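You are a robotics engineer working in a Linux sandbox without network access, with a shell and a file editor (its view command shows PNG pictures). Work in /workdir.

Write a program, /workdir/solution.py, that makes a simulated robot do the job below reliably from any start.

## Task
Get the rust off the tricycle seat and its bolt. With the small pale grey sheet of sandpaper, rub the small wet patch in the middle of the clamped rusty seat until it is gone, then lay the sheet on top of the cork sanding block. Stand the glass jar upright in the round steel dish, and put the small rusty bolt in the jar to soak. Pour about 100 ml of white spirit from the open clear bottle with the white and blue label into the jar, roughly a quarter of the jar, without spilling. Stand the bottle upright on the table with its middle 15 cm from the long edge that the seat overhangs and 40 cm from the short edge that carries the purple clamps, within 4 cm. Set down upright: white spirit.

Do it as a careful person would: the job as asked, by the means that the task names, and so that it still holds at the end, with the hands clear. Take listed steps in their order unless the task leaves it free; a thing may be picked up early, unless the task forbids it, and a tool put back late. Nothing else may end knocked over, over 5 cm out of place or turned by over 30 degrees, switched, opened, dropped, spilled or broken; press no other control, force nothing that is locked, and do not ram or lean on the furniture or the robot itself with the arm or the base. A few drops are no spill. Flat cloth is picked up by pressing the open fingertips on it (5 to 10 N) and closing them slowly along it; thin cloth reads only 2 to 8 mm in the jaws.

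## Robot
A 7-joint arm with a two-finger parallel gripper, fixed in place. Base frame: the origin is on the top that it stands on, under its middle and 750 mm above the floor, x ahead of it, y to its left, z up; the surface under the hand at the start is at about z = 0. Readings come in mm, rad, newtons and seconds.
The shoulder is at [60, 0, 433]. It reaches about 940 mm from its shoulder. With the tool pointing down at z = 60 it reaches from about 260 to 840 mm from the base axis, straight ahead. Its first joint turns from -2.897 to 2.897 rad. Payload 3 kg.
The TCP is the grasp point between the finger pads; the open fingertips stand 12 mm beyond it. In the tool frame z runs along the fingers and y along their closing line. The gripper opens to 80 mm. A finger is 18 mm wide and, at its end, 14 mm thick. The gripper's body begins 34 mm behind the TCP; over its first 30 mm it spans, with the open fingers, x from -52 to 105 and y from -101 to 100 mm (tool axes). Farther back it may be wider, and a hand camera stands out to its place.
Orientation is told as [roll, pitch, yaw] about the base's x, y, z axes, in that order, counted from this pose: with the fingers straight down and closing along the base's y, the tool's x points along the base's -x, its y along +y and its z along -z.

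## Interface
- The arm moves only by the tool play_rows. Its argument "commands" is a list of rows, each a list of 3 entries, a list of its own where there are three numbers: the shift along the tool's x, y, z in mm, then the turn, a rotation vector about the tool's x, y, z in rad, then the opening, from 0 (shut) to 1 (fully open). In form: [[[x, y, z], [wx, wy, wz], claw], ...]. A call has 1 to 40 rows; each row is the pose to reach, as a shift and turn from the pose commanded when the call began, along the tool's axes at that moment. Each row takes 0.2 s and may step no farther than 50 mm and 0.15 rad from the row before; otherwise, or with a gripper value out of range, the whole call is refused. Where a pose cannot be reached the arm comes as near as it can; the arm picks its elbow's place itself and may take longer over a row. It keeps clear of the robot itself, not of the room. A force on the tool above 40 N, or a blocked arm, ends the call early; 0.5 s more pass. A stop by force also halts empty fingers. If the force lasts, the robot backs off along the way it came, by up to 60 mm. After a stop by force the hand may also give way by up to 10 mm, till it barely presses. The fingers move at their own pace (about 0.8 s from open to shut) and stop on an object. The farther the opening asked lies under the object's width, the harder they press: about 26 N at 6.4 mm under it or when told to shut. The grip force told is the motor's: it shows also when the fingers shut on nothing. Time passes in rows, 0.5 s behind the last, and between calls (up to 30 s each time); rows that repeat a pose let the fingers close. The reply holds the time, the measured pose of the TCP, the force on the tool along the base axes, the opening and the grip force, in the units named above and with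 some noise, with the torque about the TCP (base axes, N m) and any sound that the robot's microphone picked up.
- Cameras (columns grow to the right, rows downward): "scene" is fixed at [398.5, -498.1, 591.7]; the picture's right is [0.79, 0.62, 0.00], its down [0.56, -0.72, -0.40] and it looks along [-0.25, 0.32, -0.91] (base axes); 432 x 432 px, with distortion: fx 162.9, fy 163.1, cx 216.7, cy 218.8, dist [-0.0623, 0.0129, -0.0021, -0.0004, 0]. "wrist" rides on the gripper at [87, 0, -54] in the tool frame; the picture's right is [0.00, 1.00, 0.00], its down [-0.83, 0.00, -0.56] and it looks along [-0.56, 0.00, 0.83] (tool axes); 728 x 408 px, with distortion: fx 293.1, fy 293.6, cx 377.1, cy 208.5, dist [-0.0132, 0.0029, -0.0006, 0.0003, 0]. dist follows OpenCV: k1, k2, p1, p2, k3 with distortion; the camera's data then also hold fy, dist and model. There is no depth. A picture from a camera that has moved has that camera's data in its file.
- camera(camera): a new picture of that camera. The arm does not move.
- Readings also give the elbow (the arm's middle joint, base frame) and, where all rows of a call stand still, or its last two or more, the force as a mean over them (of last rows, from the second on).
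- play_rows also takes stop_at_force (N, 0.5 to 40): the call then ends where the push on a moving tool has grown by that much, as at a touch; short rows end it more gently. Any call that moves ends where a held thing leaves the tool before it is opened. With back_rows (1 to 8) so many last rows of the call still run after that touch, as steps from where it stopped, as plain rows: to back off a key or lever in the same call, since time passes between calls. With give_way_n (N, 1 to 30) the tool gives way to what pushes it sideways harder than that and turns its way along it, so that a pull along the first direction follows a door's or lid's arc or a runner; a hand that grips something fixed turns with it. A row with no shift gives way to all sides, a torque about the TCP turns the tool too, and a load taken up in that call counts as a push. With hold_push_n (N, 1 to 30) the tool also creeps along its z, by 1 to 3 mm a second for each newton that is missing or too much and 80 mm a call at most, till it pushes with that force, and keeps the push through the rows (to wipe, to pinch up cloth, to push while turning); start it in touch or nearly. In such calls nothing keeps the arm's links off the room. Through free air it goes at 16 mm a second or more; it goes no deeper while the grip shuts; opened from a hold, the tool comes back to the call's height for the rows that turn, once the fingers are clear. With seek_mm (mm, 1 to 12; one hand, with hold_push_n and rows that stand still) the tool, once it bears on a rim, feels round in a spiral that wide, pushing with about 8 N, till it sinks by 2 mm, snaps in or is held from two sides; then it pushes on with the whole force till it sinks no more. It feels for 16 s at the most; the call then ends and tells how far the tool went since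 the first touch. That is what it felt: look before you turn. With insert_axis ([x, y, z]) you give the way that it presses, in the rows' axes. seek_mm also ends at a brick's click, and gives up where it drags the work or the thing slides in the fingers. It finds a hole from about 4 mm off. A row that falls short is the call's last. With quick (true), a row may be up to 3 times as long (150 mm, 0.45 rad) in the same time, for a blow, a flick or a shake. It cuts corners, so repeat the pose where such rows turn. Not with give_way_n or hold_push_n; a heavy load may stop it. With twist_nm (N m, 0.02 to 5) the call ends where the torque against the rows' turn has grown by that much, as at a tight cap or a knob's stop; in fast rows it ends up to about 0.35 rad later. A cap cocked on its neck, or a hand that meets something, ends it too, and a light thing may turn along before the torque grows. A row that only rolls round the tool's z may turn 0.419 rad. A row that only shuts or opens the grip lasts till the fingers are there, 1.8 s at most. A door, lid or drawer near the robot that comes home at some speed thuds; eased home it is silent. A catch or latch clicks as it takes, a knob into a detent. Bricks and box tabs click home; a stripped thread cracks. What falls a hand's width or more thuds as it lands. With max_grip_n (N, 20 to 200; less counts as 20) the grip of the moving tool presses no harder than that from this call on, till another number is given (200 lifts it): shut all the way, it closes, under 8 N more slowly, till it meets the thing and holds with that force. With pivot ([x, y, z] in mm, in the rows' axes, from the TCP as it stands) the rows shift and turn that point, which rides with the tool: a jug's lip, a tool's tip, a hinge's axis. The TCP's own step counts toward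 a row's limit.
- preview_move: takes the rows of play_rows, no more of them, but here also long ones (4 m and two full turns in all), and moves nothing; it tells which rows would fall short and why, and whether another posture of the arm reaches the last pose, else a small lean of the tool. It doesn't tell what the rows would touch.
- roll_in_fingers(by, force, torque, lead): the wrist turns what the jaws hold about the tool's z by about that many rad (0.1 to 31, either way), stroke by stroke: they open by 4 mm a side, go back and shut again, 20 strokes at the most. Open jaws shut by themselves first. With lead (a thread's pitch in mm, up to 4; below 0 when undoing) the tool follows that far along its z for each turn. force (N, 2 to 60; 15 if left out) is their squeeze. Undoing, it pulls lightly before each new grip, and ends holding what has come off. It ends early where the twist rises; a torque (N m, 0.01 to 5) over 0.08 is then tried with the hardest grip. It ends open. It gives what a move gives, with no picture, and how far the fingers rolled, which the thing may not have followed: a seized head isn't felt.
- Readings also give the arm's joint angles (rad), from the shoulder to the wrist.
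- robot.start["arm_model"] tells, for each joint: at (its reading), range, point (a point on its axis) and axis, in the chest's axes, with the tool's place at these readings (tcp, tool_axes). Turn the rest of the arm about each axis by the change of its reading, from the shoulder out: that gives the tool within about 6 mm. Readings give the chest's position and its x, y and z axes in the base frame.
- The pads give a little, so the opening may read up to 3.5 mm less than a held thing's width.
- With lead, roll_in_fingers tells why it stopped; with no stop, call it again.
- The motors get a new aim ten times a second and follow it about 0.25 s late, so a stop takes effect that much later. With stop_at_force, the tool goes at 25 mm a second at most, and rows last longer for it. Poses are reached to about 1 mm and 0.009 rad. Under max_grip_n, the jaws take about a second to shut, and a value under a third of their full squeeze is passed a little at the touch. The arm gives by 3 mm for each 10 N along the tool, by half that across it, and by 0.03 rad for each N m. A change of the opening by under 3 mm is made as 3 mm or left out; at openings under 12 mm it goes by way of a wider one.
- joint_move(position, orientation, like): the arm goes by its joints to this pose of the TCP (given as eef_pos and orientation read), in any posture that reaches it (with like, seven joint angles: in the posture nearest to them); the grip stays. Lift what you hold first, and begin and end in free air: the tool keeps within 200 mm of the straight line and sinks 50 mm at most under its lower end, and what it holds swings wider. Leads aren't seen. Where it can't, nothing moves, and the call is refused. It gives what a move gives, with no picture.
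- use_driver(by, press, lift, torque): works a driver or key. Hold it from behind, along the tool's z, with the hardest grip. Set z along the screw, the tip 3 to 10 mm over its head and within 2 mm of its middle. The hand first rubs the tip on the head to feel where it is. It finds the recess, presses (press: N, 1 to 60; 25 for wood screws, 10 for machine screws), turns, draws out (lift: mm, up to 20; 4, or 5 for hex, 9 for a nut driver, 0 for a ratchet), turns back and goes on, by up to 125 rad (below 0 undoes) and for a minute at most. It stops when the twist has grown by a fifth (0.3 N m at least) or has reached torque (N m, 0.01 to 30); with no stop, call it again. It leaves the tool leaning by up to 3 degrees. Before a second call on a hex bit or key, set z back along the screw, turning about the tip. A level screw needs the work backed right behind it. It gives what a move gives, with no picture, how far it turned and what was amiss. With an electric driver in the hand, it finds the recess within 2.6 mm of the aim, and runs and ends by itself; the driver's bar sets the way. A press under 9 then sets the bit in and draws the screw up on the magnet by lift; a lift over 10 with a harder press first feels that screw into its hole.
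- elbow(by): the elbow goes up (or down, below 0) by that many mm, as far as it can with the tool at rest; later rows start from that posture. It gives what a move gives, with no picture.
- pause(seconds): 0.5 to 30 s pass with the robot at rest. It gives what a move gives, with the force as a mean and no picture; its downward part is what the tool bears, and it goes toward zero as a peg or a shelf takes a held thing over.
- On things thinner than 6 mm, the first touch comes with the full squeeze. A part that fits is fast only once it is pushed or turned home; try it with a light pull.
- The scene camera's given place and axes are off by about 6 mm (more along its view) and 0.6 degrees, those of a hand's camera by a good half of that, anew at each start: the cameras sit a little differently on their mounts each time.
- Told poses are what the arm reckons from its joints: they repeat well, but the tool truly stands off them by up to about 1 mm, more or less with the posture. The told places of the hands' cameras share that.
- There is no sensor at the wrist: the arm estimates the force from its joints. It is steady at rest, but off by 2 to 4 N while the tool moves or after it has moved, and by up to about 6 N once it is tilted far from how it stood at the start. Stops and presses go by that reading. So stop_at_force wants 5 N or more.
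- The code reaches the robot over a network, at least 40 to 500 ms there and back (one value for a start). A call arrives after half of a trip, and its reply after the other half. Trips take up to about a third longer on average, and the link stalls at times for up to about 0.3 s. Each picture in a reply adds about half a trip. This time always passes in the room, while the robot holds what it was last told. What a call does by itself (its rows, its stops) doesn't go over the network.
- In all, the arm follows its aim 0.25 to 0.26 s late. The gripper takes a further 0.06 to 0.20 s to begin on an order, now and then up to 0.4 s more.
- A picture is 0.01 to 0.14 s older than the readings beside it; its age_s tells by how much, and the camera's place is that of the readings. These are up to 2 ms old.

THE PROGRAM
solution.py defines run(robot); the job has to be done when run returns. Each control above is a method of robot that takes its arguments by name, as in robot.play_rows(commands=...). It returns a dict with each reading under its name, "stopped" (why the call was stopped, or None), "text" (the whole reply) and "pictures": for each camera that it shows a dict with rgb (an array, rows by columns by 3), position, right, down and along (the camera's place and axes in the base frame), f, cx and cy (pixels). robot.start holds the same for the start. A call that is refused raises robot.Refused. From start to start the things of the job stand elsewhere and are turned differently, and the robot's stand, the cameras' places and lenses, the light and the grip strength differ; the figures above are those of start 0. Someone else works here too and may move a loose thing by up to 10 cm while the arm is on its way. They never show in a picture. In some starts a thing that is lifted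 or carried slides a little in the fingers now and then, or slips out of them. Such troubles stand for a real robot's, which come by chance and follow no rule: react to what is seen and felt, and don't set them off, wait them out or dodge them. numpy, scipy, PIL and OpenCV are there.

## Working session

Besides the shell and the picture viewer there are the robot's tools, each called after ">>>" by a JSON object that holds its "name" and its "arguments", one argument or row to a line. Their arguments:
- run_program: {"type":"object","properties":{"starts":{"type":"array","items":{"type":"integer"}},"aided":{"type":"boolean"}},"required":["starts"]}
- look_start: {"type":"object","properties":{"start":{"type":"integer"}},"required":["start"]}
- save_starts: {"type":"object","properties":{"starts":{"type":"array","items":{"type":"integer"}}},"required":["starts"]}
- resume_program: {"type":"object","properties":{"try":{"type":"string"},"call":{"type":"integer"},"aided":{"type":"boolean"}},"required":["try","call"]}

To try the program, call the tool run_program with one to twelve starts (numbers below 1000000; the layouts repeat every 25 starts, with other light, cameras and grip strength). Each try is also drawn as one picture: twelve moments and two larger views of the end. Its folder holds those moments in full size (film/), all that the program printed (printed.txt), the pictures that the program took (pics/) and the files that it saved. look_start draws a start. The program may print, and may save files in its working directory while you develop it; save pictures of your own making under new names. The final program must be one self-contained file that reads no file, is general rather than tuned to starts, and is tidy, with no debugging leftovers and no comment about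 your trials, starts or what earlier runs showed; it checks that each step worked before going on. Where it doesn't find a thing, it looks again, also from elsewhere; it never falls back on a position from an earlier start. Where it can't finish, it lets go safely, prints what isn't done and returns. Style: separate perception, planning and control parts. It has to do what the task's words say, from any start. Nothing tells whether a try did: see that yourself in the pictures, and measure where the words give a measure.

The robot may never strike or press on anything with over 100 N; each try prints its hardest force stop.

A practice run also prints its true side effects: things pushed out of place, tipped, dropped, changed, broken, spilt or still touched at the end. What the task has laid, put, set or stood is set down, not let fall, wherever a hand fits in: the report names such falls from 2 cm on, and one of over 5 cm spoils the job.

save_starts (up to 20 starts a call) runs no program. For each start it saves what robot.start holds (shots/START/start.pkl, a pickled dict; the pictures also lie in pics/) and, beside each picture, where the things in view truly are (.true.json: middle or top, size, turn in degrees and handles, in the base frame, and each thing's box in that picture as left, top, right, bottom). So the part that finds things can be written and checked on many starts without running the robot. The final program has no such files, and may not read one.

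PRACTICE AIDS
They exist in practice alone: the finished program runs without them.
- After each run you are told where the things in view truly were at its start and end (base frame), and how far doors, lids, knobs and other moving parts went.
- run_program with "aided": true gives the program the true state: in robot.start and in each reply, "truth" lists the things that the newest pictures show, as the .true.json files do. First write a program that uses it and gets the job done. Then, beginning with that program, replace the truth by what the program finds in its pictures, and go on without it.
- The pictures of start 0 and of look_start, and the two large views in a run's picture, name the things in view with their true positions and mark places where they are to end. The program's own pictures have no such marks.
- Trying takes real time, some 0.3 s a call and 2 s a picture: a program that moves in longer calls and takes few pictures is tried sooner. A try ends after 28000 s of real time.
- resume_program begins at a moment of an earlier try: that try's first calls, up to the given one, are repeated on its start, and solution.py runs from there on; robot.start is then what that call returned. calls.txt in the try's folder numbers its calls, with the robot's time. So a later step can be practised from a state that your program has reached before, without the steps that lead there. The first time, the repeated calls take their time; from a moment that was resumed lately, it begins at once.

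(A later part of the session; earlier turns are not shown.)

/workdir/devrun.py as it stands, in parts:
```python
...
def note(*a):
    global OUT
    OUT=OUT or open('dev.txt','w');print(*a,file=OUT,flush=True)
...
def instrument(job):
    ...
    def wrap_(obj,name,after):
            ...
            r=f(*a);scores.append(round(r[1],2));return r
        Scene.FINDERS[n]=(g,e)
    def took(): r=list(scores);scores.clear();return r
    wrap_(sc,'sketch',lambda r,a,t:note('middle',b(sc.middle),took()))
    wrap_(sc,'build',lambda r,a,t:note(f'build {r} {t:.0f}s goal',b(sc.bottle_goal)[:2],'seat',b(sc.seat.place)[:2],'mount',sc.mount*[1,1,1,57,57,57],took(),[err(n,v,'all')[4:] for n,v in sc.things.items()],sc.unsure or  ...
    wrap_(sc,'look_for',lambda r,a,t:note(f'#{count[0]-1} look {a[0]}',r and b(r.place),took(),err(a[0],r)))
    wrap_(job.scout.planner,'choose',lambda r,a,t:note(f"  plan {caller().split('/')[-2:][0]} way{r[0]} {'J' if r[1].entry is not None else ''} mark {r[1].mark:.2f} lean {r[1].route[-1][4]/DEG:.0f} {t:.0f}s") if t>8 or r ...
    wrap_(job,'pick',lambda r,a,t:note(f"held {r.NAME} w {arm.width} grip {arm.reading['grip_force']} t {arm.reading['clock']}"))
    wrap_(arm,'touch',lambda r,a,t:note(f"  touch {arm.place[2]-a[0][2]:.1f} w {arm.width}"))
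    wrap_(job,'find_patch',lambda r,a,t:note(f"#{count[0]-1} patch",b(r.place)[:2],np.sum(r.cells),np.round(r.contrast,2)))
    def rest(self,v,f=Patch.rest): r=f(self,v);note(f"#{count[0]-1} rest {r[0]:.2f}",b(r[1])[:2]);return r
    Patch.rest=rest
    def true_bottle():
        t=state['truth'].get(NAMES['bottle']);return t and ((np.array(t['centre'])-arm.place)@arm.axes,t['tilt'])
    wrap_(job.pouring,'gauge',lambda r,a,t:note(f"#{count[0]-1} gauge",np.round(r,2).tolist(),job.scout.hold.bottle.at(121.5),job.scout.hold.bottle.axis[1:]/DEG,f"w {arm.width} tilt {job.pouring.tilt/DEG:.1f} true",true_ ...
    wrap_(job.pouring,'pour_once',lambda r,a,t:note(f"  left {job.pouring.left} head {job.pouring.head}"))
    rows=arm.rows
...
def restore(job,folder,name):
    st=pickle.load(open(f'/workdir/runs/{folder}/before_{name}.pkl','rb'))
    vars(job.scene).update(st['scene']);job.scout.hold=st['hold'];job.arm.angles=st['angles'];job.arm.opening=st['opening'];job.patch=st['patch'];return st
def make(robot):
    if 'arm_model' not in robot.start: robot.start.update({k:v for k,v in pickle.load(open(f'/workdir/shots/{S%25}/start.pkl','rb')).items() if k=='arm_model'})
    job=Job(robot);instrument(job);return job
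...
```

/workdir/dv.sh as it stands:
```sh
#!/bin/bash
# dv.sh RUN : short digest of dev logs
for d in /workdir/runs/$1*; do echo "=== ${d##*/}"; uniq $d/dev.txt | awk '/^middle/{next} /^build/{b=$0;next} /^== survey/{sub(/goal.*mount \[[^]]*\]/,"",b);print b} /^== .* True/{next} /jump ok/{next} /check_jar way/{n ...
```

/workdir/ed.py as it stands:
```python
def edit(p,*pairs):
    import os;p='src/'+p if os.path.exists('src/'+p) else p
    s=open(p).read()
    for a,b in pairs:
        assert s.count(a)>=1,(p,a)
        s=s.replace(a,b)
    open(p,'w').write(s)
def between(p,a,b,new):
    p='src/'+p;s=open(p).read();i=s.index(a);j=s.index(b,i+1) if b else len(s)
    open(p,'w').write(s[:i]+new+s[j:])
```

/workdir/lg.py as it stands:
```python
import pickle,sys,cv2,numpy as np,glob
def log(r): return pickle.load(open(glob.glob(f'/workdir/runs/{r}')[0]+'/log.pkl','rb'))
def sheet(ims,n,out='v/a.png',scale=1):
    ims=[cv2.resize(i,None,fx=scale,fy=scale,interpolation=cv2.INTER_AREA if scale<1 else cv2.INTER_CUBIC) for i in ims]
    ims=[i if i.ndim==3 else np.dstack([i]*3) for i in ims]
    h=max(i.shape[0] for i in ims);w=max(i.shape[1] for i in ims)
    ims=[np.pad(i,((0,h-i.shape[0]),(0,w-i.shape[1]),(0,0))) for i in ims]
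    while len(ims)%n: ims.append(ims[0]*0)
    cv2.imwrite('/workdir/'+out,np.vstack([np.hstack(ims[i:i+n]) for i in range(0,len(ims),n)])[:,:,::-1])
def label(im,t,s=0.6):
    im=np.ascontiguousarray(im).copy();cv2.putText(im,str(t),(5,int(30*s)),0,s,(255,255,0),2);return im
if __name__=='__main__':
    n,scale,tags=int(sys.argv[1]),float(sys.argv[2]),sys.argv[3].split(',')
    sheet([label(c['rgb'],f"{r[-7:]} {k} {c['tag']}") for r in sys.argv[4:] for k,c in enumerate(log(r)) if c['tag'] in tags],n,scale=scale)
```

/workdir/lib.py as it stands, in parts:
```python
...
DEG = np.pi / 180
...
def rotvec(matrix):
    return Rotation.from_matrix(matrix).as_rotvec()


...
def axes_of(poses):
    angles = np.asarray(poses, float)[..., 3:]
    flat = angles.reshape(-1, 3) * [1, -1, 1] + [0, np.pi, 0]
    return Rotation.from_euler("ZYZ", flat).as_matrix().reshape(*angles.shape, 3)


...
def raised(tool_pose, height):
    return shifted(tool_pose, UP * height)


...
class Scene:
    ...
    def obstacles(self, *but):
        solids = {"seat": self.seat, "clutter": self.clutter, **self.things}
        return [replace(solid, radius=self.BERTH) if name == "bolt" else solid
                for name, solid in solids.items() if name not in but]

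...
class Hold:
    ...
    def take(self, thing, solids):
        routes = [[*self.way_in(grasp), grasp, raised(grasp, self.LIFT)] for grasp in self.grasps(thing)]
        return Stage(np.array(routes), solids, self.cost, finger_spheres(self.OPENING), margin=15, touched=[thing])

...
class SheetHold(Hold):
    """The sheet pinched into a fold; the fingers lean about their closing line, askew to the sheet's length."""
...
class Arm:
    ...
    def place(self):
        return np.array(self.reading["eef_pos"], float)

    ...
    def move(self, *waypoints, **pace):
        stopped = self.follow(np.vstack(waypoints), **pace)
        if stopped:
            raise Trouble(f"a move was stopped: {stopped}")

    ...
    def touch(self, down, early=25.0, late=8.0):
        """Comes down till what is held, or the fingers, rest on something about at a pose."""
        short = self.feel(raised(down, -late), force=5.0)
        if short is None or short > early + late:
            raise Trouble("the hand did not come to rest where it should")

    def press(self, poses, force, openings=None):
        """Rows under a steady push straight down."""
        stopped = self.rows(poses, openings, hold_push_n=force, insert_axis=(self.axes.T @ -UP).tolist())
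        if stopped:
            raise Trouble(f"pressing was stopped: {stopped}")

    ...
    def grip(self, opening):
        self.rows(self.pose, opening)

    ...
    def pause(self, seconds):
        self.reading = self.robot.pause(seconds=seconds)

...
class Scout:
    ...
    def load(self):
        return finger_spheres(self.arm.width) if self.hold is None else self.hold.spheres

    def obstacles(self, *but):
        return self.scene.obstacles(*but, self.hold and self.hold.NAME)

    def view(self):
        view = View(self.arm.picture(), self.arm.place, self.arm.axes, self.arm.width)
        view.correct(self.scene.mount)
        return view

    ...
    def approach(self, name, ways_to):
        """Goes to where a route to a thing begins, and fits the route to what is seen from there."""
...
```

```bash
cd /workdir; ./dv.sh 053_start187 140 | grep -v gauge | head -40;  ./dv.sh 053_start158 140 | grep -v gauge | head -30; grep -h -E "held sheet|rest|plan pick|plan approach" runs/05[123]*/dev.txt | cut -c1-80 | paste -sd' ' | fold -w 2000; cat src/p_plan.py
```

```text
=== 053_start187
build True 76s [0.55, 0.8, 0.48, 1.0, 0.8, 0.95] ['1.7', '1.7', '0.9', '0.4', '1.0', '0.1'] 
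#26 patch [-619.1 239.4] 1135 0.58
 pick raised Trouble('the sheet is not in the fingers') in rub_patch/take_sheet
 pick raised Trouble('the sheet is not in the fingers') in rub_patch/take_sheet
held sheet w 1.6 grip 30.1 t 314.1
#32 rest 0.62 [-619.5 238.5]
#33 rest 0.18 [-614.7 244.4]
#35 look block [-420.9 70.9 0. ] [0.76] err 14.7
held jar w 5.7 grip 29.5 t 472.5
held bolt w 4.7 grip 29.7 t 514.6
 plan approach way3 mark -0.02 lean -28 2s
held bottle w 70.2 grip 21.6 t 584.1
 plan pour way2 mark -0.12 lean 90 3s
=== 053_start158
build True 77s [0.49, 0.7, 0.59, 1.07, 0.82, 0.88] ['1.3', '0.6', '1.1', '0.5', '3.6', '0.7'] 
#26 patch [-618.4 240. ] 1037 0.53
 plan approach way10 mark -0.33 lean -20 9s
held sheet w 1.6 grip 41.1 t 187.9
#28 rest 0.58 [-618.8 240.2]
#29 rest 0.58 [-618.1 241. ]
#30 rest 0.61 [-619. 241.]
#32 look block None [0.69] 
#33 look block [-444.1 170. 0. ] [0.77] err 25.5
held jar w 5.8 grip 41.0 t 407.6
held bolt w 4.8 grip 40.8 t 438.9
 plan approach way8 mark -1.00 lean -55 3s
#40 look jar None [0.3, 0.26] 
held bottle w 71.0 grip 23.2 t 504.4
  plan approach way1  mark 1.00 lean 20 9s held sheet w 2.2 grip 24.7 t 176.9 #28 rest 0.32 [-612.6  246. ] held sheet w 2.2 grip 24.7 t 219.7   plan approach way2  mark 0.98 lean -25 13s   plan approach way2  mark 0.99 lean -25 14s   plan approach way1  mark 0.75 lean -15 1s   plan approach way3  mark 0.08 lean -28 2s   plan approach way0 J mark 1.18 lean 90 9s   plan approach way11  mark 0.11 lean 0 15s held sheet w 2.1 grip 26.0 t 267.5 #43 rest 0.35 [-616.7  241. ] held sheet w 2.1 grip 26.0 t 317.2   plan approach way2  mark 0.86 lean -25 7s   plan approach way3  mark 0.27 lean -28 1s   plan approach way0 J mark 1.17 lean 90 9s held sheet w 2.0 grip 35.4 t 180.3 #28 rest 0.28 [-622.3  236.6] held sheet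 w 2.0 grip 34.7 t 235.2   plan approach way6  mark 0.67 lean -40 26s   plan approach way1 J mark 0.83 lean -15 2s   plan approach way7  mark -0.39 lean -45 3s   plan approach way0 J mark 1.18 lean 90 11s held sheet w 2.3 grip 24.8 t 171.2 #28 rest 0.18 [-613.9  253.7] held sheet w 2.3 grip 24.5 t 216.1   plan approach way3  mark 0.94 lean -25 26s   plan approach way6  mark -0.20 lean 35 2s   plan approach way0 J mark 1.08 lean 90 14s held sheet w 2.2 grip 42.9 t 193.2 #29 rest 0.41 [-620.9  241.5] held sheet w 2.2 grip 43.1 t 244.9   plan approach way7  mark 0.64 lean -40 27s   plan approach way5  mark -0.46 lean -35 2s   plan approach way0 J mark 1.18 lean 90 8s held sheet w 2.2 grip 29.1 t 175.2 #28 rest 0.21 [-617.6  245.3] held sheet w 2.2 grip 29.1 t 218.6   plan approach way0  mark 1.34 lean 0 10s   plan approach way1  mark 0.66 lean -15 1s   plan approach way0 J mark 1.13 lean 90 15s   plan approach way2  mark 0.39 lean -20 7s held sheet w 2.1 grip 28.5 t 185.0 #28 rest 0.27 [-621.8  237.4] held sheet w 2.1 grip 29.3 t 235.8   plan approach way2  mark 1.00 lean -25 12s   plan approach way3  mark 0.15 lean -28 1s   plan approach way0 J mark 1.17 lean 90 10s held sheet w 2.0 grip 32.8 t 174.6 #28 rest 0.24 [-613.3  247.7] held sheet w 2.2 grip 32.9 t 218.1  
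 plan approach way2  mark 0.95 lean -25 27s   plan approach way1  mark 1.06 lean -15 1s   plan approach way5  mark -0.26 lean -35 3s   plan approach way0 J mark 1.18 lean 90 12s   plan approach way0  mark 1.04 lean 0 9s held sheet w 2.2 grip 28.7 t 185.2 #28 rest 0.10 [-616.9  251.7] held sheet w 2.2 grip 27.9 t 228.5   plan approach way3  mark 0.97 lean -25 12s   plan approach way3  mark 0.96 lean -25 16s   plan approach way1 J mark 0.86 lean -15 1s   plan approach way3  mark 0.27 lean -28 1s   plan approach way0 J mark 1.15 lean 90 11s held sheet w 2.1 grip 23.4 t 182.4 #28 rest 0.34 [-619.6  238.9] held sheet w 2.1 grip 22.8 t 233.7   plan approach way2  mark 0.93 lean -25 25s   plan approach way5  mark -0.40 lean -35 2s   plan approach way0 J mark 1.13 lean 90 11s   plan approach way10  mark -0.33 lean -20 9s held sheet w 1.6 grip 41.1 t 187.9 #28 rest 0.58 [-618.8  240.2] #29 rest 0.58 [-618.1  241. ] #30 rest 0.61 [-619.  241.] held sheet w 1.6 grip 40.8 t 325.8   plan approach way6  mark 0.70 lean -40 30s   plan approach way8  mark -1.00 lean -55 3s   plan approach way0  mark 1.22 lean 90 11s held sheet w 2.3 grip 3.9 t 197.8 #28 rest 0.22 [-612.6  249.7] held sheet w 2.0 grip 33.0 t 243.3   plan approach way2  mark 0.83 lean -20 11s held sheet w 2.2 grip 40.2 t 216.8 #28 rest 0.42 [-614.6  243.2] held sheet w 2.2 grip 40.1 t 264.7   plan approach way0  mark 1.06 lean 0 9s   plan approach way3  mark 0.58 lean -28 2s held sheet w 2.0 grip 26.0 t 270.6 #45 rest 0.33 [-620.9  238.6] held sheet w 2.2 grip 25.6 t 370.4 held sheet w 2.2 grip 25.9 t 378.7   plan approach way2  mark 0.55 lean -20 7s   plan approach way2  mark 0.61 lean -20 9s   plan approach way2  mark 0.61 lean -20 9s held sheet w 1.6 grip 30.1 t 314.1 #32 rest 0.62 [-619.5  238.5] #33 rest 0.18 [-614.7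  244.4] held sheet w 1.6 grip 30.1 t 408.5   plan approach way3  mark 0.96 lean -25 15s   plan approach way5  mark 0.56 lean -35 3s   plan approach way3  mark -0.02 lean -28 2s   plan approach way0 J
 mark 1.16 lean 90 35s
def finger_spheres(opening):
    """The two fingers, as (x, y, z, radius) in tool axes."""
    return np.array([(0, side * (opening / 2 + y), z, radius) for side in (-1, 1)
                     for y, z, radius in ((7, 3, 10), (11, -13, 11), (20, -26, 11))], float)


@dataclass
class Stage:
    """Alternative routes for one piece of work, with what is carried and what is in the way."""
    routes: np.ndarray
    solids: list
    costs: np.ndarray = 0.0
    load: np.ndarray = field(default_factory=lambda: finger_spheres(FULL_OPENING))
    heights: tuple = (0.0, 200.0, 350.0)
    margin: float = 25.0
    may_jump: bool = True
    touched: list = field(default_factory=list)
    release: int = -1
    load_after: np.ndarray = None

    @property
    def on_the_way(self):
        """Things that a route may touch are kept clear of on the way to it."""
        return replace(self, solids=self.solids + self.touched)


@dataclass
class Plan:
    """A chosen route and the way to it: by the transit's waypoints, or by the joints to entry."""
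    index: int
    route: np.ndarray
    posture: np.ndarray
    mark: float = 0.0
    transit: np.ndarray = None
    entry: np.ndarray = None
    before: "Plan" = None


def hand_spheres():
    """The gripper, its camera and the arm's last link, as (x, y, z, radius) in tool axes."""
    body = [(x * side, y, z, 0) for x, z in ((24, -34), (30, -70), (30, -105))
            for side in (-1, 1) for y in np.linspace(-101, 101, 9)]
    camera = [(x, y, z, 0) for x in (60, 110) for y in (-18, 18) for z in (-50, -85)]
    box = [(-52, y, z, 0) for y in (-20, 20) for z in (-50, -85)]
    link = [(0, 0, -130, 48), (0, 0, -170, 50), (0, -60, -132, 32), (0, 0, -225, 55)]
    return np.array(body + camera + box + link, float)


def least_distance(points, centres, radii):
    """From each point to the nearest of some spheres, for many postures at once."""
    return (np.linalg.norm(points[:, :, None] - centres[:, None], axis=3) - radii).min(2)


class Planner:
    """Chooses routes and postures that keep the arm in reach, off its joint ends and off the room."""

    HAND = hand_spheres()
    # Spheres by their offsets along the fifth and sixth joint's axes, or the second's, and their radii.
    FOREARM = np.array([(0, 0, 58), (0, 75, 55), (-90, 70, 35), (-90, 0, 45), (-180, 30, 60), (-270, 0, 65), (-360, 0, 70)])
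    SHOULDER = np.array([(offset, 90) for offset in (-75, -37, 0, 37, 75)])
    UPPER_ARM_RADIUS, LEAST_CLEARANCE = 80.0, 3.0
    JUMP_HEIGHT = 360.0
    HIGH_REACH = (320.0, 720.0)
    BEAM = 12
    GOOD_MARK = 1.1

    def __init__(self, kinematics):
        self.kin = kinematics
        self.dead_ends, self.refused = [], []

    def clearance(self, q, stage):
        """The least distance of the arm, the hand and its load from the room and from the robot itself."""
        tcp, tool, points, axes = self.kin.forward(q)
        spheres = np.vstack([self.HAND, stage.load])
        hand = tcp[:, None] + spheres[:, :3] @ tool.transpose(0, 2, 1)
        forearm = points[:, 4, None] + self.FOREARM[:, :2] @ axes[:, 4:6]
        centres, radii = np.concatenate([hand, forearm], 1), np.r_[spheres[:, 3], self.FOREARM[:, 2]]
        load = slice(len(self.HAND), len(spheres))
        distance = centres[..., 2].copy()
        distance[:, load] = least_distance(hand[:, load], forearm, self.FOREARM[:, 2])
        shoulder = points[:, 1, None] + self.SHOULDER[:, :1] * axes[:, 1, None]
        distance = np.minimum(distance, least_distance(centres, shoulder, self.SHOULDER[:, 1]))
        for solid in [*stage.solids, STAND_PLATE, STAND_MAST, ARM_TRUNK]:
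            distance = np.minimum(distance, solid.distance(centres))
        upper_arm = np.stack([(points[:, 1] + points[:, 2]) / 2, points[:, 2], points[:, 3]], 1)
        return np.minimum((distance - radii).min(1), STAND_MAST.distance(upper_arm).min(1) - self.UPPER_ARM_RADIUS)

    def rate(self, q, stage):
        """A mark of up to 1 for each posture; at 0 or below it cannot be used."""
        room = (self.clearance(q, stage) - self.LEAST_CLEARANCE) / stage.margin
        off_dead_ends = [5 * np.abs(q - end)[:, 1:].max(1) - 0.5 for end in self.dead_ends]
        return np.min([room, self.kin.ease(q), *off_dead_ends], 0).clip(max=1)

    def trace(self, q, routes, stage, usable=True, leaving=False):
        """Follows the routes from postures q; returns the last postures and marks, -inf where it does not go.

        When leaving, the first stretch does not count as long as it gets no worse."""
        q, least, total, count = q.copy(), np.ones(len(q)) * usable, np.ones(len(q)), np.ones(len(q))
        leaving, best = np.full(len(q), leaving), self.rate(q, stage)
        for leg in range(routes.shape[1] - 1):
            first, change = routes[:, leg], routes[:, leg + 1] - routes[:, leg]
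            steps = np.ceil(np.maximum(np.linalg.norm(change[:, :3], axis=1) / 25,
                                       np.abs(change[:, 3:]).max(1) / 0.15))
            for step in range(1, int(steps.max()) + 1):
                live = np.flatnonzero((least > 0) & (steps >= step))
                if len(live):
                    here = first[live] + change[live] * step / steps[live, None]
                    q[live], miss = self.kin.solve(q[live], here[:, :3], axes_of(here), 3)
                    marks = np.where(miss < 3, self.rate(q[live], stage), -np.inf)
                    best[live] = np.maximum(best[live], marks)
                    leaving[live] &= marks > best[live] - 0.05
                    least[live] = np.minimum(least[live], np.where(leaving[live], 1, marks))
                    total[live] += marks
                    count[live] += 1
        least = np.minimum(least, best)
        return q, np.where(least > 0, 1 + 0.4 * np.log(least.clip(1e-3)) + 0.5 * total / count, -np.inf)

    def work_through(self, q, transits, routes, stage):
        """Traces the transits and then the routes, with the load left behind where it is released."""
        parts = [(transits, stage.on_the_way), (routes, stage)]
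        if stage.load_after is not None:
            parts[1:] = [(routes[:, :stage.release + 1], stage),
                         (routes[:, stage.release:], replace(stage, load=stage.load_after))]
        marks = np.full(len(q), np.inf)
        for waypoints, part in parts:
            q, new_marks = self.trace(q, waypoints, part, marks > -np.inf, waypoints is transits)
            marks = np.minimum(marks, new_marks)
        return q, marks

    def swing(self, first, last, height, long_way):
        """Waypoints from pose to pose: up to a height, round the shoulder, and down."""
        hub = self.kin.shoulder[:2]
        ends = np.array([first, last])
        angles = bearing(ends[:, :2] - hub)
        twist = wrap(ends[1, 3] - ends[0, 3] - angles[1] + angles[0])
        ends[1, 3] = ends[0, 3] + angles[1] - angles[0] + twist - long_way * np.copysign(2 * np.pi, twist)
        way = np.linspace(ends[0], ends[1], 6)
        radii = np.linspace(*np.linalg.norm(ends[:, :2] - hub, axis=1), 6)
        if height > ends[:, 2].min():
            radii = np.clip(radii, *self.HIGH_REACH)
        way[:, :2] = hub + radii[:, None] * heading(np.linspace(*angles, 6))[:, :2]
        way[:, 2] = np.maximum(way[:, 2], height)
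        return np.vstack([ends[0], way, ends[1]])

    def by_rows(self, plans, stage):
        """All ways to go on from the end of one of the plans through a route of the stage."""
        options = []
        for plan, index, long_way in itertools.product(plans, range(len(stage.routes)), (0, 1)):
            first, last = plan.route[-1], stage.routes[index][0]
            for height in {max(height, min(first[2], last[2])) for height in stage.heights}:
                transit = self.swing(first, last, height, long_way)
                if abs(transit[-1, 3] - transit[0, 3]) < 1.7 * np.pi:
                    route = stage.routes[index] + (transit[-1] - last)
                    options.append(Plan(index, route, plan.posture, plan.mark, transit, before=plan))
        q, marks = self.work_through(*map(np.array, zip(*[(plan.posture, plan.transit, plan.route)
                                                          for plan in options])), stage)
        for plan, posture, mark in zip(options, q, marks):
            change = np.abs(np.diff(plan.transit, axis=0))
            plan.posture = posture
            plan.mark += mark - change[:, :3].sum() / 8000 - change[:, 3:].sum() / 60
        return [plan for plan, mark in zip(options, marks) if mark > -np.inf]

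    def aloft(self, poses, farther=0.0):
        """The poses, moved to where the arm is free to change its posture."""
        poses = poses.copy()
        outward = poses[..., :2] - self.kin.shoulder[:2]
        radius = np.linalg.norm(outward, axis=-1, keepdims=True)
        poses[..., :2] += outward * (np.clip(radius + farther, *self.HIGH_REACH) / radius - 1)
        poses[..., 2] = np.maximum(poses[..., 2], self.JUMP_HEIGHT)
        return poses

    def by_joints(self, start, stage):
        """All ways to rise, change posture high above the bench, and go down through a route."""
        here = start.route[-1]
        tops = [self.aloft(here, farther) for farther in (0, 100, 200)]
        ends = [np.r_[top[:4], lean, top[5]] for top in tops for lean in (here[4], 0.0)]
        rises = np.array([[here, via, end] for end in ends for via in (
            np.r_[here[:2], end[2], here[3:]], here, np.r_[end[:2], here[2:]], np.r_[end[:2], here[2] + 40, end[3:]])])
        q, marks = self.trace(np.tile(start.posture, (len(rises), 1)), rises, stage.on_the_way, leaving=True)
        best = np.argmax(marks - 0.02 * np.arange(len(rises)))
        rise, risen, rise_mark = rises[best], q[best], marks[best]
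        if rise_mark == -np.inf:
            return []
        routes = np.concatenate([stage.routes[:, :1], stage.routes], 1)
        routes[:, 0] = self.aloft(routes[:, 0])
        indices, entries = self.kin.postures(routes[:, 0])
        if not len(indices):
            return []
        q, marks = self.work_through(entries, routes[indices, :2], stage.routes[indices], stage)
        effort = 0.25 + np.abs(entries - risen).sum(1) / 60 + max(0.8 - rise_mark, 0)
        for share in np.linspace(0.1, 0.9, 9):
            between = risen + share * (entries - risen)
            marks[self.clearance(between, stage.on_the_way) < 20] = -np.inf
            effort += 0.2 * (self.kin.forward(between)[0][:, 2] < self.JUMP_HEIGHT - 45)
        for refused in self.refused:
            marks[np.abs(entries - refused)[:, :4].max(1) < 0.35] = -np.inf
        return [Plan(index, routes[index], q[k], start.mark + marks[k] - effort[k], rise, entries[k], start)
                for k, index in enumerate(indices) if marks[k] > -np.inf]

    def detours(self, start, stage):
        """Plans that only bring the hand to other free places near by, to set out from."""
        here = start.route[-1]
        shifts = [np.zeros(3), *heading(around(8)) * 130]
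        ways = np.array([[here, raised(here, rise), here + np.r_[shift + UP * rise, turn, 0, 0]]
                         for rise in (0, 90, 180) for shift in shifts for turn in (0.0, -0.8, 0.8)])
        q, marks = self.trace(np.tile(start.posture, (len(ways), 1)), ways, stage.on_the_way, leaving=True)
        marks += self.rate(q, stage.on_the_way) - 2.5
        return self.best_few([Plan(-1, way[-1:], posture, mark, way)
                              for way, posture, mark in zip(ways, q, marks) if mark > -np.inf])

    def best_few(self, plans):
        beam = []
        for plan in sorted(plans, key=lambda plan: -plan.mark):
            if len(beam) < self.BEAM and all(np.abs(plan.posture - kept.posture).max() > 0.25 for kept in beam):
                beam.append(plan)
        return beam

    def search(self, beam, stages):
        """How many of the stages can be done one after another, and the best plan for the last of them."""
        for depth, stage in enumerate(stages):
            plans = self.by_rows(beam, stage)
            if stage.may_jump:
                plans += [plan for before in beam[:2] for plan in self.by_joints(before, stage)]
            if not plans:
                return depth, beam[0]
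            costs = np.broadcast_to(stage.costs, len(stage.routes))
            for plan in plans:
                plan.mark -= costs[plan.index] + 0.5 * self.kin.swivel(plan.posture)[0]
            beam = self.best_few(plans)
        return len(stages), beam[0]

    def best_way(self, starts, ways):
        """The index of the way that goes farthest and best, and the plan for its first stage, or None."""
        results = []
        for stages in ways:
            to_beat = self.GOOD_MARK * len(stages) - np.min(stages[0].costs)
            if any(depth == len(stages) and plan.mark > to_beat for depth, plan in results):
                break
            results.append(self.search(starts, stages))
        way = max(range(len(results)), key=lambda k: (results[k][0], results[k][1].mark))
        depth, plan = results[way]
        for _ in range(depth - 1):
            plan = plan.before
        return way, plan if depth else None

    def choose(self, here, q, ways):
        """Of several ways, each a list of stages, the index of the best and the plan for its first stage."""
        start = Plan(-1, here[None], q)
        way, plan = self.best_way([start], ways)
        if plan is None and not ways[0][0].may_jump and (starts := self.detours(start, ways[0][0])):
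            way, plan = self.best_way(starts, ways)
        if plan is None:
            raise NoWay("there is no clear way for the arm")
        if plan.before is not start:
            plan.transit = np.vstack([plan.before.transit, plan.transit])
        return way, plan
```

```bash
cd /workdir && export OMP_NUM_THREADS=1 OPENBLAS_NUM_THREADS=1 && cat lv.py; cat runs/053_start187/dev.txt | sed -n 1,30p | cut -c1-150; python lv.py 053_start187 3 0.62 27 28 29 30 31 32 33 34 35; cp v/a.png v/b.png;  python lv.py 053_start158 3 0.62 26 27 28 29 30 31
```

```text
"""lv.py run cols scale indices... : montage of logged wrist pictures"""
import sys,pickle,glob,numpy as np
from lg import sheet,label
run=glob.glob(f'/workdir/runs/{sys.argv[1]}*')[0];ims=[]
for k in sys.argv[4:]:
    c=pickle.load(open(f'{run}/log/{int(k):03d}.pkl','rb'));ims.append(label(c['rgb'],f"{k} {c['tag'][-30:]} w{c['width']}"))
sheet(ims,int(sys.argv[2]),scale=float(sys.argv[3]))
middle [-438.4  -25.4    0. ] [0.77, 0.48]
  jump ok off 103 sink 0 len 513 dq 0.01
build True 48s goal [-321.9  119.6] seat [-636.   236.8] mount [-1.1 -1.1  3.4 -0.1 -0.1  0.2] [0.55, 0.79, 0.53, 0.89, 0.83, 0.94] ['1.4', '1.7', '0.
build True 76s goal [-320.9  120.1] seat [-636.  240.] mount [-1.  -1.2  3.7 -0.1 -0.1  0.1] [0.55, 0.8, 0.48, 1.0, 0.8, 0.95] ['1.7', '1.7', '0.9', '
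== survey True t 115.5
  jump ok off 77 sink 0 len 269 dq 0.03
#26 patch [-619.1  239.4] 1135 0.58
  plan approach way2  mark 0.55 lean -20 7s
#27 look sheet [-439.6   -0.4    0. ] [1.03, 0.37, -0.38] err 0.5
  touch 1.6 w 50.0
  pick raised Trouble('the sheet is not in the fingers') in rub_patch/take_sheet
#28 look sheet [-440.2   -1.3    0. ] [0.8, 0.54, -0.3] err 0.8
  plan approach way2  mark 0.61 lean -20 9s
#29 look sheet [-441.5   -1.3    0. ] [0.97, 0.36, -0.38] err 0.6
  touch 1.5 w 49.6
  pick raised Trouble('the sheet is not in the fingers') in rub_patch/take_sheet
#30 look sheet [-426.4    2.8    0. ] [0.82, 0.5, -0.3] err 1.4
  plan approach way2  mark 0.61 lean -20 9s
#31 look sheet [-426.4    2.8    0. ] [0.95, 0.38, -0.38] err 1.4
  touch 1.5 w 50.3
held sheet w 1.6 grip 30.1 t 314.1
  touch 1.9 w 1.6
#32 rest 0.62 [-619.5  238.5]
  touch 2.6 w 1.6
#33 rest 0.18 [-614.7  244.4]
== rub_patch True t 408.5
held sheet w 1.6 grip 30.1 t 408.5
#34 look block [-424.6   89.6    0. ] [1.29] err 1.4
  touch 2.2 w 1.6
#35 look block [-420.9   70.9    0. ] [0.76] err 14.7
```

View /workdir/v/b.png

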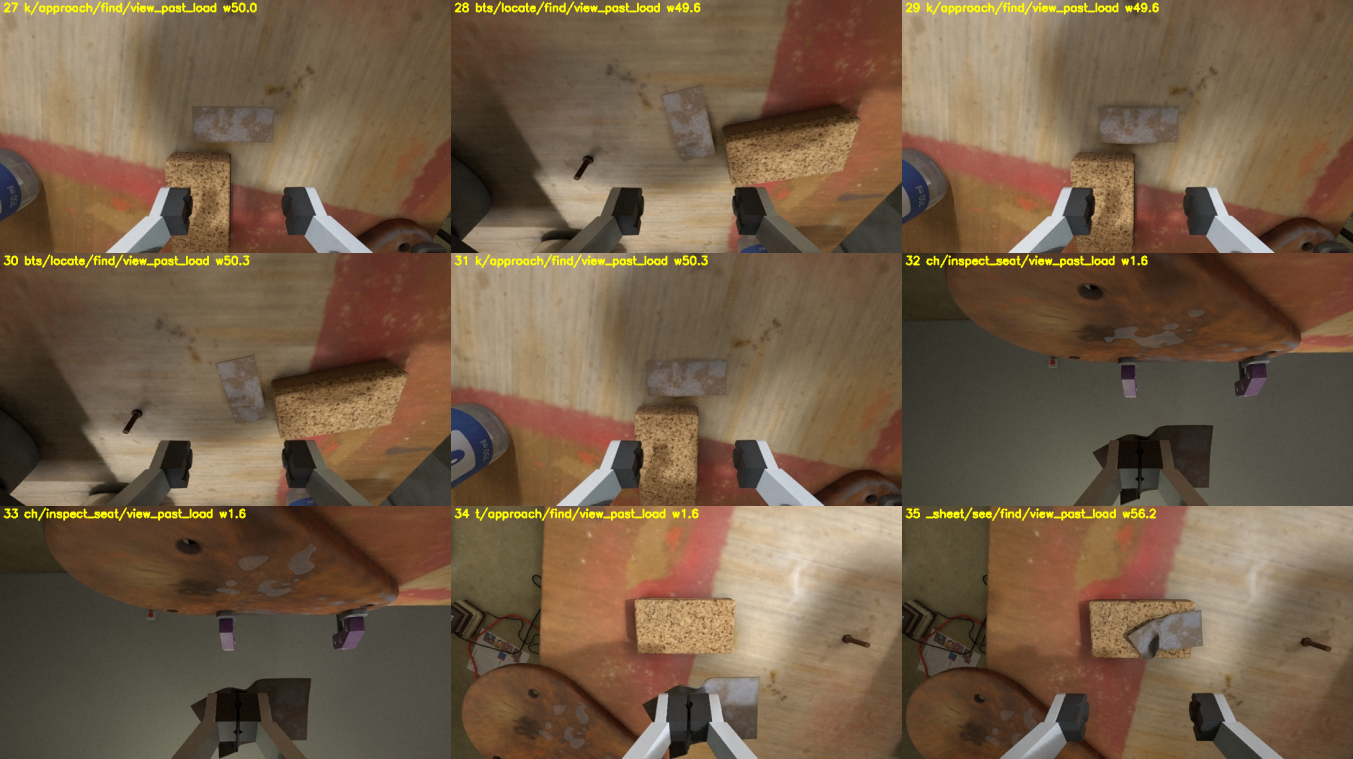

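View /workdir/v/a.png

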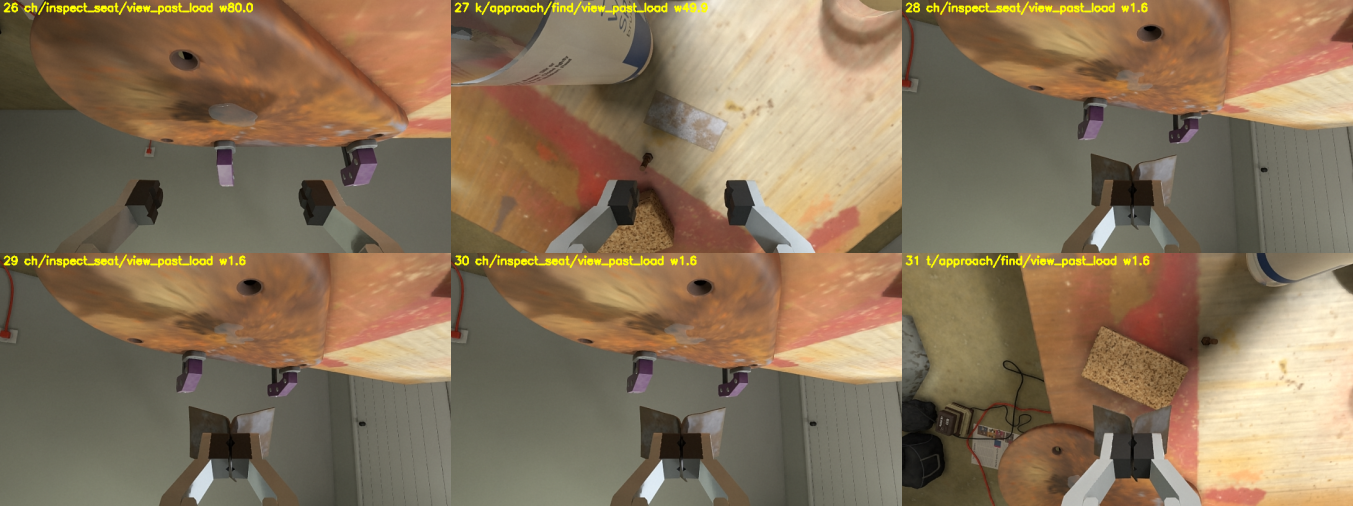

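```bash
cd /workdir && grep -n hold_push runs/053_start187/calls.txt | cut -c1-260 | head; sed -n '68,84p' runs/053_start187/calls.txt | cut -c1-200; cat wipe.py | head -60; python - <<'E'
import pickle
c=pickle.load(open('/workdir/runs/053_start187/log/035.pkl','rb'))
for t in c['truth']: print(t)
E
```

```text
68 199.1 s play_rows
69 204.2 s play_rows
70 204.4 s camera
71 215.7 s play_rows
72 229.1 s play_rows
73 229.3 s camera
74 242.2 s play_rows
75 245.0 s play_rows
76 255.1 s play_rows
77 256.5 s play_rows
78 258.4 s play_rows
79 260.1 s play_rows
80 265.0 s play_rows
81 265.2 s camera
82 276.1 s play_rows
83 289.5 s play_rows
84 289.7 s camera
"""wipe experiment rig on layout 18"""
from devrun import *
import devrun
class Rig:
    def __init__(s,robot,folder='032_start18'):
        s.job=job=make(robot);st=pickle.load(open(f'/workdir/runs/{folder}/before_rub_patch.pkl','rb'));vars(job.scene).update(st['scene']);job.scene.mount=np.zeros(6)
        s.arm,s.scout=job.arm,job.scout;s.W,s.yaw,th,fx=world(S);job.scout.find=lambda n,p:job.scene.things[n];job.patch=s.P(0,0)
        job.scene.things['sheet']=replace(job.scene.things['sheet'],place=s.W(-440,0,0));s.lookpose=None
    def P(s,x,y): return s.W(-619+x,239+y,16)
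    def inspect_seat(s,els=(22,)):
        s.scout.look_from(s.P(0,0),165,els);return s.scout.view()
    def over(s,hold,spot,yaw=None):
        st=hold.wipe(spot,s.scout.obstacles('seat'));k=np.arange(0,36,3)
        if yaw is not None: k=k[np.abs(np.sin(st.routes[k,0,3]-s.yaw-yaw))<0.27]
        st=replace(st,routes=st.routes[k][:,:2],costs=0.0);return s.scout.go([[st]])[1][1]
    def land(s,down,force=5.0,dwell=2.0):
        s.arm.move(raised(down,25),step=20);s.arm.touch(down,8);s.arm.press([s.arm.pose]*max(int(dwell*5),1),force)
    def slide(s,path,force=5.0):
        for part in np.array_split(path,(len(path)+39)//40):
            part=part.copy();part[:,2]=s.arm.place[2];s.arm.press(part,force)
    def line(s,a,b,speed): return np.linspace(a,b,int(np.linalg.norm((b-a)[:3])/speed*5)+2)[1:]
    def d(s,ang,r=1.0): return heading(s.yaw+ang*DEG)*r
    def lift(s): s.arm.move(raised(s.arm.pose,60),step=15)
    def sheet(s,hold): return s.job.pick([hold],lambda h:[])
def guarded(f):
    def run(robot):
        try: f(robot)
        except Exception: note(traceback.format_exc());raise
    return run
def wet_map(r,view):
    o=Overhead([view],Grid(r.P(0,0),60,1.0));look=blur(o.fused(SEAT_TOP+1,wet_look)[0],1.2);rad=np.linalg.norm(o.grid.xy-r.P(0,0)[:2],axis=2)
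    look=look-np.median(look[(rad>28)&(rad<40)])
    if not hasattr(r,'level'): r.level=np.median(look[rad<10])
    cells=ndimage.binary_opening((look>0.55*r.level)&(rad<32),np.ones((3,3)));lab,n=ndimage.label(cells)
    if not n: return 0,r.P(0,0)
    big=lab==1+np.bincount(lab.ravel())[1:].argmax();note('area',cells.sum(),'big',big.sum());return cells.sum(),at_height(o.grid.xy[big].mean(0),16)
{'name': 'sandpaper', 'centre': [440.0, 52.0, 35.0], 'corners': [[479.0, 61.0, 39.0], [456.0, 82.0, 40.0], [400.0, 55.0, 34.0], [413.0, 19.0, 35.0]], 'top_z': 48.0, 'own_corners': [[413.0, 19.0, 35.0], [479.0, 61.0, 39.0], [456.0, 82.0, 40.0], [400.0, 55.0, 34.0]], 'lies_open': 0.88}
{'name': 'sanding block', 'centre': [465.0, 55.0, 15.0], 'size': [110.0, 62.0, 30.0], 'yaw': 13.0, 'tilt': 0, 'foot_top_z': [0.0, 30.0]}
{'name': 'glass jar', 'centre': [107.0, 275.0, 50.0], 'size': [86.0, 86.0, 100.0], 'yaw': -153.0, 'tilt': 0, 'foot_top_z': [0.0, 100.0]}
{'name': 'steel parts dish', 'centre': [168.0, -203.0, 21.0], 'size': [150.0, 146.0, 42.0], 'yaw': -82.0, 'tilt': 0, 'foot_top_z': [0.0, 42.0]}
{'name': 'rusty bolt', 'centre': [262.0, 29.0, 15.0], 'size': [12.0, 10.0, 29.0], 'yaw': -63.0, 'tilt': 0, 'foot_top_z': [0.0, 29.0]}
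{'name': 'white spirit bottle', 'centre': [498.0, -163.0, 122.0], 'size': [76.0, 76.0, 243.0], 'yaw': -175.0, 'tilt': 0, 'foot_top_z': [0.0, 243.0]}
{'name': 'work table', 'top': [380.0, -370.0, 0.0], 'size': [1000.0, 480.0], 'yaw': -90.0}
{'name': 'tricycle seat', 'centre': [594.0, 250.0, 8.0], 'size': [189.0, 300.0, 16.0], 'yaw': -90.0, 'tilt': 0, 'foot_top_z': [0.0, 16.0]}
{'name': 'side bar clamp', 'centre': [467.0, 345.0, -112.0], 'size': [80.0, 24.0, 344.0], 'yaw': -77.0, 'tilt': 0, 'foot_top_z': [-284.0, 60.0]}
{'name': 'side clamp release lever', 'centre': [458.0, 383.0, -40.0], 'handles': [[454.0, 399.0, -37.0]], 'moves': 'turns', 'axis': [-0.97, -0.22, -0.01], 'pivot': [464.0, 358.0, -43.0], 'now': -0.0, 'shut_open': [0.0, 12.0]}
{'name': 'corner bar clamp', 'centre': [631.0, 351.0, -112.0], 'size': [80.0, 24.0, 344.0], 'yaw': -88.0, 'tilt': 0, 'foot_top_z': [-284.0, 60.0]}
{'name': 'side clamp jaw', 'centre': [459.0, 377.0, -72.0], 'handles': [[449.0, 422.0, -61.0]], 'moves': 'slides', 'axis': [0.01, 0.0, -1.0], 'now': 45.6, 'shut_open': [0.0, 195.0]}
{'name': 'work lamp', 'centre': [515.0, -298.0, 142.0], 'size': [104.0, 84.0, 172.0], 'yaw': 88.0, 'tilt': 180, 'foot_top_z': [56.0, 228.0]}
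{'name': 'lamp head', 'centre': [515.0, -291.0, 218.0], 'handles': [[516.0, -272.0, 218.0]], 'moves': 'turns', 'axis': [-1.0, 0.04, 0.0], 'pivot': [515.0, -298.0, 218.0], 'now': 0.0, 'shut_open': [-30.0, 30.0]}
{'name': 'battery pack', 'centre': [515.0, -298.0, 28.0], 'size': [132.0, 81.0, 56.0], 'yaw': 88.0, 'tilt': 180, 'foot_top_z': [0.0, 56.0]}
{'name': 'corner clamp release lever', 'centre': [629.0, 389.0, -40.0], 'handles': [[628.0, 406.0, -37.0]], 'moves': 'turns', 'axis': [-1.0, -0.03, -0.01], 'pivot': [630.0, 364.0, -43.0], 'now': -0.0, 'shut_open': [0.0, 12.0]}
```

```bash
cd /workdir && sed -n '50,68p' runs/053_start187/calls.txt | tr '\n' ';'; echo; sed -n '44,66p' runs/053_start158/calls.txt | tr '\n' ';'; python - <<'E'
from ed import *
edit('devrun.py',('''    wrap_(arm,'touch',lambda r,a,t:note(f"  touch {arm.place[2]-a[0][2]:.1f} w {arm.width}"))''','''    touch=arm.touch
    def touch_(*a,**k):
        f0=arm.reading['force'];touch(*a,**k);note(f"  touch {arm.place[2]-a[0][2]:.1f} w {arm.width} F {f0} -> {arm.reading['force']}")
    arm.touch=touch_
    wrap_(arm,'stroke',lambda r,a,t:note(f"  stroke w {arm.width} F {arm.reading['force']} z {arm.place[2]:.1f}"))'''))
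E
cat > solution.py <<'E'
import sys;sys.path.insert(0,"/workdir")
from devrun import *
def run(robot):
  try:
    job=make(robot);restore(job,"053_start187","rub_patch");arm=job.arm
    st=pickle.load(open('/workdir/runs/053_start187/before_lay_sheet.pkl','rb'));job.patch=st['patch']
    hold=SheetHold(-20*DEG,0);arm.grip(50)
    way,(_,near,grasp,lifted)=job.scout.approach('sheet',lambda t:[[hold.take(t,job.scene.obstacles('sheet'))]])
    def s(tag): note(tag,arm.reading['force'],arm.reading['moment'],arm.place-grasp[:3],arm.width,np.round(rotvec(axes_of(grasp).T@arm.axes)/DEG,2).tolist())
    s('view');arm.move(near,step=25);s('near');arm.pause(1);s('pause');arm.move(raised(grasp,8),step=3);s('8');arm.pause(1);s('pause');arm.move(raised(grasp,5),step=1);s('5');arm.pause(1);s('pause')
    arm.touch(grasp,6);s('touch');arm.pause(1);s('pause')
    for f in (3,5,7,7,9,11,7):
        arm.press([arm.pose]*6,f);s(f'press {f}')
    for o in np.arange(50,12,-4.5):
        arm.press([arm.pose]*2,7,[o,o]);s(f'o {o}')
        if o in (41,23): job.scout.view()
    arm.press([arm.pose]*3,7,[0,0,0]);s('shut');job.scout.view()
  except Exception: note(traceback.format_exc());raise
E
```

```text
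50 111.2 s play_rows;51 111.5 s camera;52 113.9 s play_rows;53 114.1 s camera;54 115.5 s play_rows;55 115.7 s camera;56 147.3 s play_rows;57 150.4 s joint_move;58 152.9 s play_rows;59 153.1 s camera;60 154.6 s play_rows;61 167.9 s play_rows;62 168.1 s camera;63 179.7 s play_rows;64 182.6 s play_rows;65 192.1 s play_rows;66 194.2 s play_rows;67 197.4 s play_rows;68 199.1 s play_rows;
44 103.6 s camera;45 104.9 s play_rows;46 105.0 s camera;47 108.1 s play_rows;48 108.2 s camera;49 109.5 s play_rows;50 109.6 s camera;51 112.3 s play_rows;52 112.5 s camera;53 113.7 s play_rows;54 113.8 s camera;55 145.3 s play_rows;56 148.3 s joint_move;57 150.6 s play_rows;58 150.7 s camera;59 152.1 s play_rows;60 165.7 s play_rows;61 165.8 s camera;62 177.7 s play_rows;63 180.5 s play_rows;64 185.9 s play_rows;65 187.9 s play_rows;66 193.9 s play_rows;
```

>>> {"name": "resume_program", "arguments": {
  "try": "053_start187",
  "call": 59,
  "aided": true
}}

```text
start 187: the program crashed; ended at 154 s after 1 calls; force stops 0; side effects: none; picture: runs/054_start187/film.png
truly, at the start (base frame, mm): sandpaper middle [380.0, 70.0, 1.0], its own corners [[352.0, 107.0, 0.0], [371.0, 25.0, 0.0], [408.0, 33.0, 0.0], [389.0, 115.0, 0.0]], 100% lying open; sanding block middle [470.0, 56.0, 15.0], turned 13.0 degrees; glass jar middle [107.0, 275.0, 50.0], turned -153.0 degrees; steel parts dish middle [168.0, -203.0, 21.0], turned -82.0 degrees; white spirit bottle middle [498.0, -163.0, 122.0], turned -175.0 degrees; work table top [380.0, -370.0, 0.0], turned -90.0 degrees; lamp head middle [515.0, -291.0, 218.0], turned to 0.0 degrees (shut -30.0, open 30.0); lamp button middle [516.0, -274.0, 145.0], slid to -0.0 (shut 0.0, open 4.0); cordless drill middle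 [330.0, -318.0, 146.0], turned -90.0 degrees; work lamp middle [515.0, -298.0, 142.0], turned 88.0 degrees; grey primer can cap middle [588.0, -405.0, 186.0], turned -80.0 degrees; cordless drill wire brush middle [330.0, -463.0, 202.0], turned to 0.0 degrees (shut 0.0, open 360.0); red paint can cap middle [592.0, -490.0, 186.0], turned -105.0 degrees; battery pack middle [515.0, -298.0, 28.0], turned 88.0 degrees; battery pack middle [330.0, -290.0, 28.0], turned -90.0 degrees; grey primer spray can middle [588.0, -405.0, 90.0], turned -80.0 degrees
truly, at the end (base frame, mm): sandpaper middle [380.0, 70.0, 1.0], its own corners [[352.0, 107.0, 0.0], [371.0, 25.0, 0.0], [408.0, 33.0, 0.0], [389.0, 115.0, 0.0]], 100% lying open; sanding block middle [470.0, 56.0, 15.0], turned 13.0 degrees; glass jar middle [107.0, 275.0, 50.0], turned -153.0 degrees; steel parts dish middle [168.0, -203.0, 21.0], turned -82.0 degrees; white spirit bottle middle [498.0, -163.0, 122.0], turned -175.0 degrees; work table top [380.0, -370.0, 0.0], turned -90.0 degrees; tricycle seat middle [594.0, 250.0, 8.0], turned -90.0 degrees; corner bar clamp middle [630.0, 351.0, -112.0], turned -88.0 degrees; corner clamp release lever middle [629.0, 389.0, -40.0], turned to -0.0 degrees (shut 0.0, open 12.0); corner clamp jaw middle [629.0, 384.0, -72.0], slid to 45.6 (shut 0.0, open 195.0); side bar clamp middle [467.0, 345.0, -112.0], turned -77.0 degrees; side clamp release lever middle [458.0, 383.0, -40.0], turned to -0.0 degrees (shut 0.0, open 12.0); side clamp jaw middle [459.0, 377.0, -72.0], slid to 45.6 (shut 0.0, open 195.0); corner clamp trigger middle [627.0, 438.0, -93.0], turned to -0.0 degrees (shut 0.0, open 17.0); side clamp trigger middle [447.0, 430.0, -93.0], turned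 to -0.0 degrees (shut 0.0, open 17.0)
truly, parts that move: lamp head turns from -30 (shut) to 30 (open) degrees: 0 at the start, 0 to 0 on the way, 0 at the end; lamp button slides from 0 (shut) to 4 (open) mm: -0 at the start, -0 to -0 on the way, -0 at the end; cordless drill wire brush turns from 0 (shut) to 360 (open) degrees: 0 at the start, 0 to 0 on the way, 0 at the end; side clamp release lever turns from 0 (shut) to 12 (open) degrees: -0 at the start, -0 to -0 on the way, -0 at the end; corner clamp release lever turns from 0 (shut) to 12 (open) degrees: -0 at the start, -0 to -0 on the way, -0 at the end; side clamp jaw slides from 0 (shut) to 195 (open) mm: 45.6 at the start, 45.6 to 45.6 on the way, 45.6 at the end; corner clamp jaw slides from 0 (shut) to 195 (open) mm: 45.6 at the start, 45.6 to 45.6 on the way, 45.6 at the end; side clamp trigger turns from 0 (shut) to 17 (open) degrees: -0 at the start, -0 to -0 on the way, -0 at the end
Traceback (most recent call last):
  File "solution.py", line 7, in run
    hold=SheetHold(-20*DEG,0);arm.grip(50)
                              ~~~~~~~~^^^^
  File "/workdir/lib.py", line 1799, in grip
    self.rows(self.pose, opening)
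    ~~~~~~~~~^^^^^^^^^^^^^^^^^^^^
  File "/workdir/devrun.py", line 60, in rows_
    q0=arm.joints;p0=arm.pose;r=rows(*a,**k);last=np.atleast_2d(a[0])[-1]
                                ~~~~^^^^^^^^
  File "/workdir/lib.py", line 1715, in rows
    self.reading = self.robot.play_rows(commands=commands, **options)
                   ~~~~~~~~~~~~~~~~~~~~^^^^^^^^^^^^^^^^^^^^^^^^^^^^^^
Refused: row 1 steps farther than a row can; nothing moved
```

```bash
cd /workdir && sed -i "s/^    st=pickle.load.*/    job.patch=job.find_patch()/" solution.py && cat > dv2.sh <<'E'
#!/bin/bash
cut -c1-${2:-170} /workdir/runs/$1*/dev.txt
E
chmod +x dv2.sh
```

```text
(no output)
```

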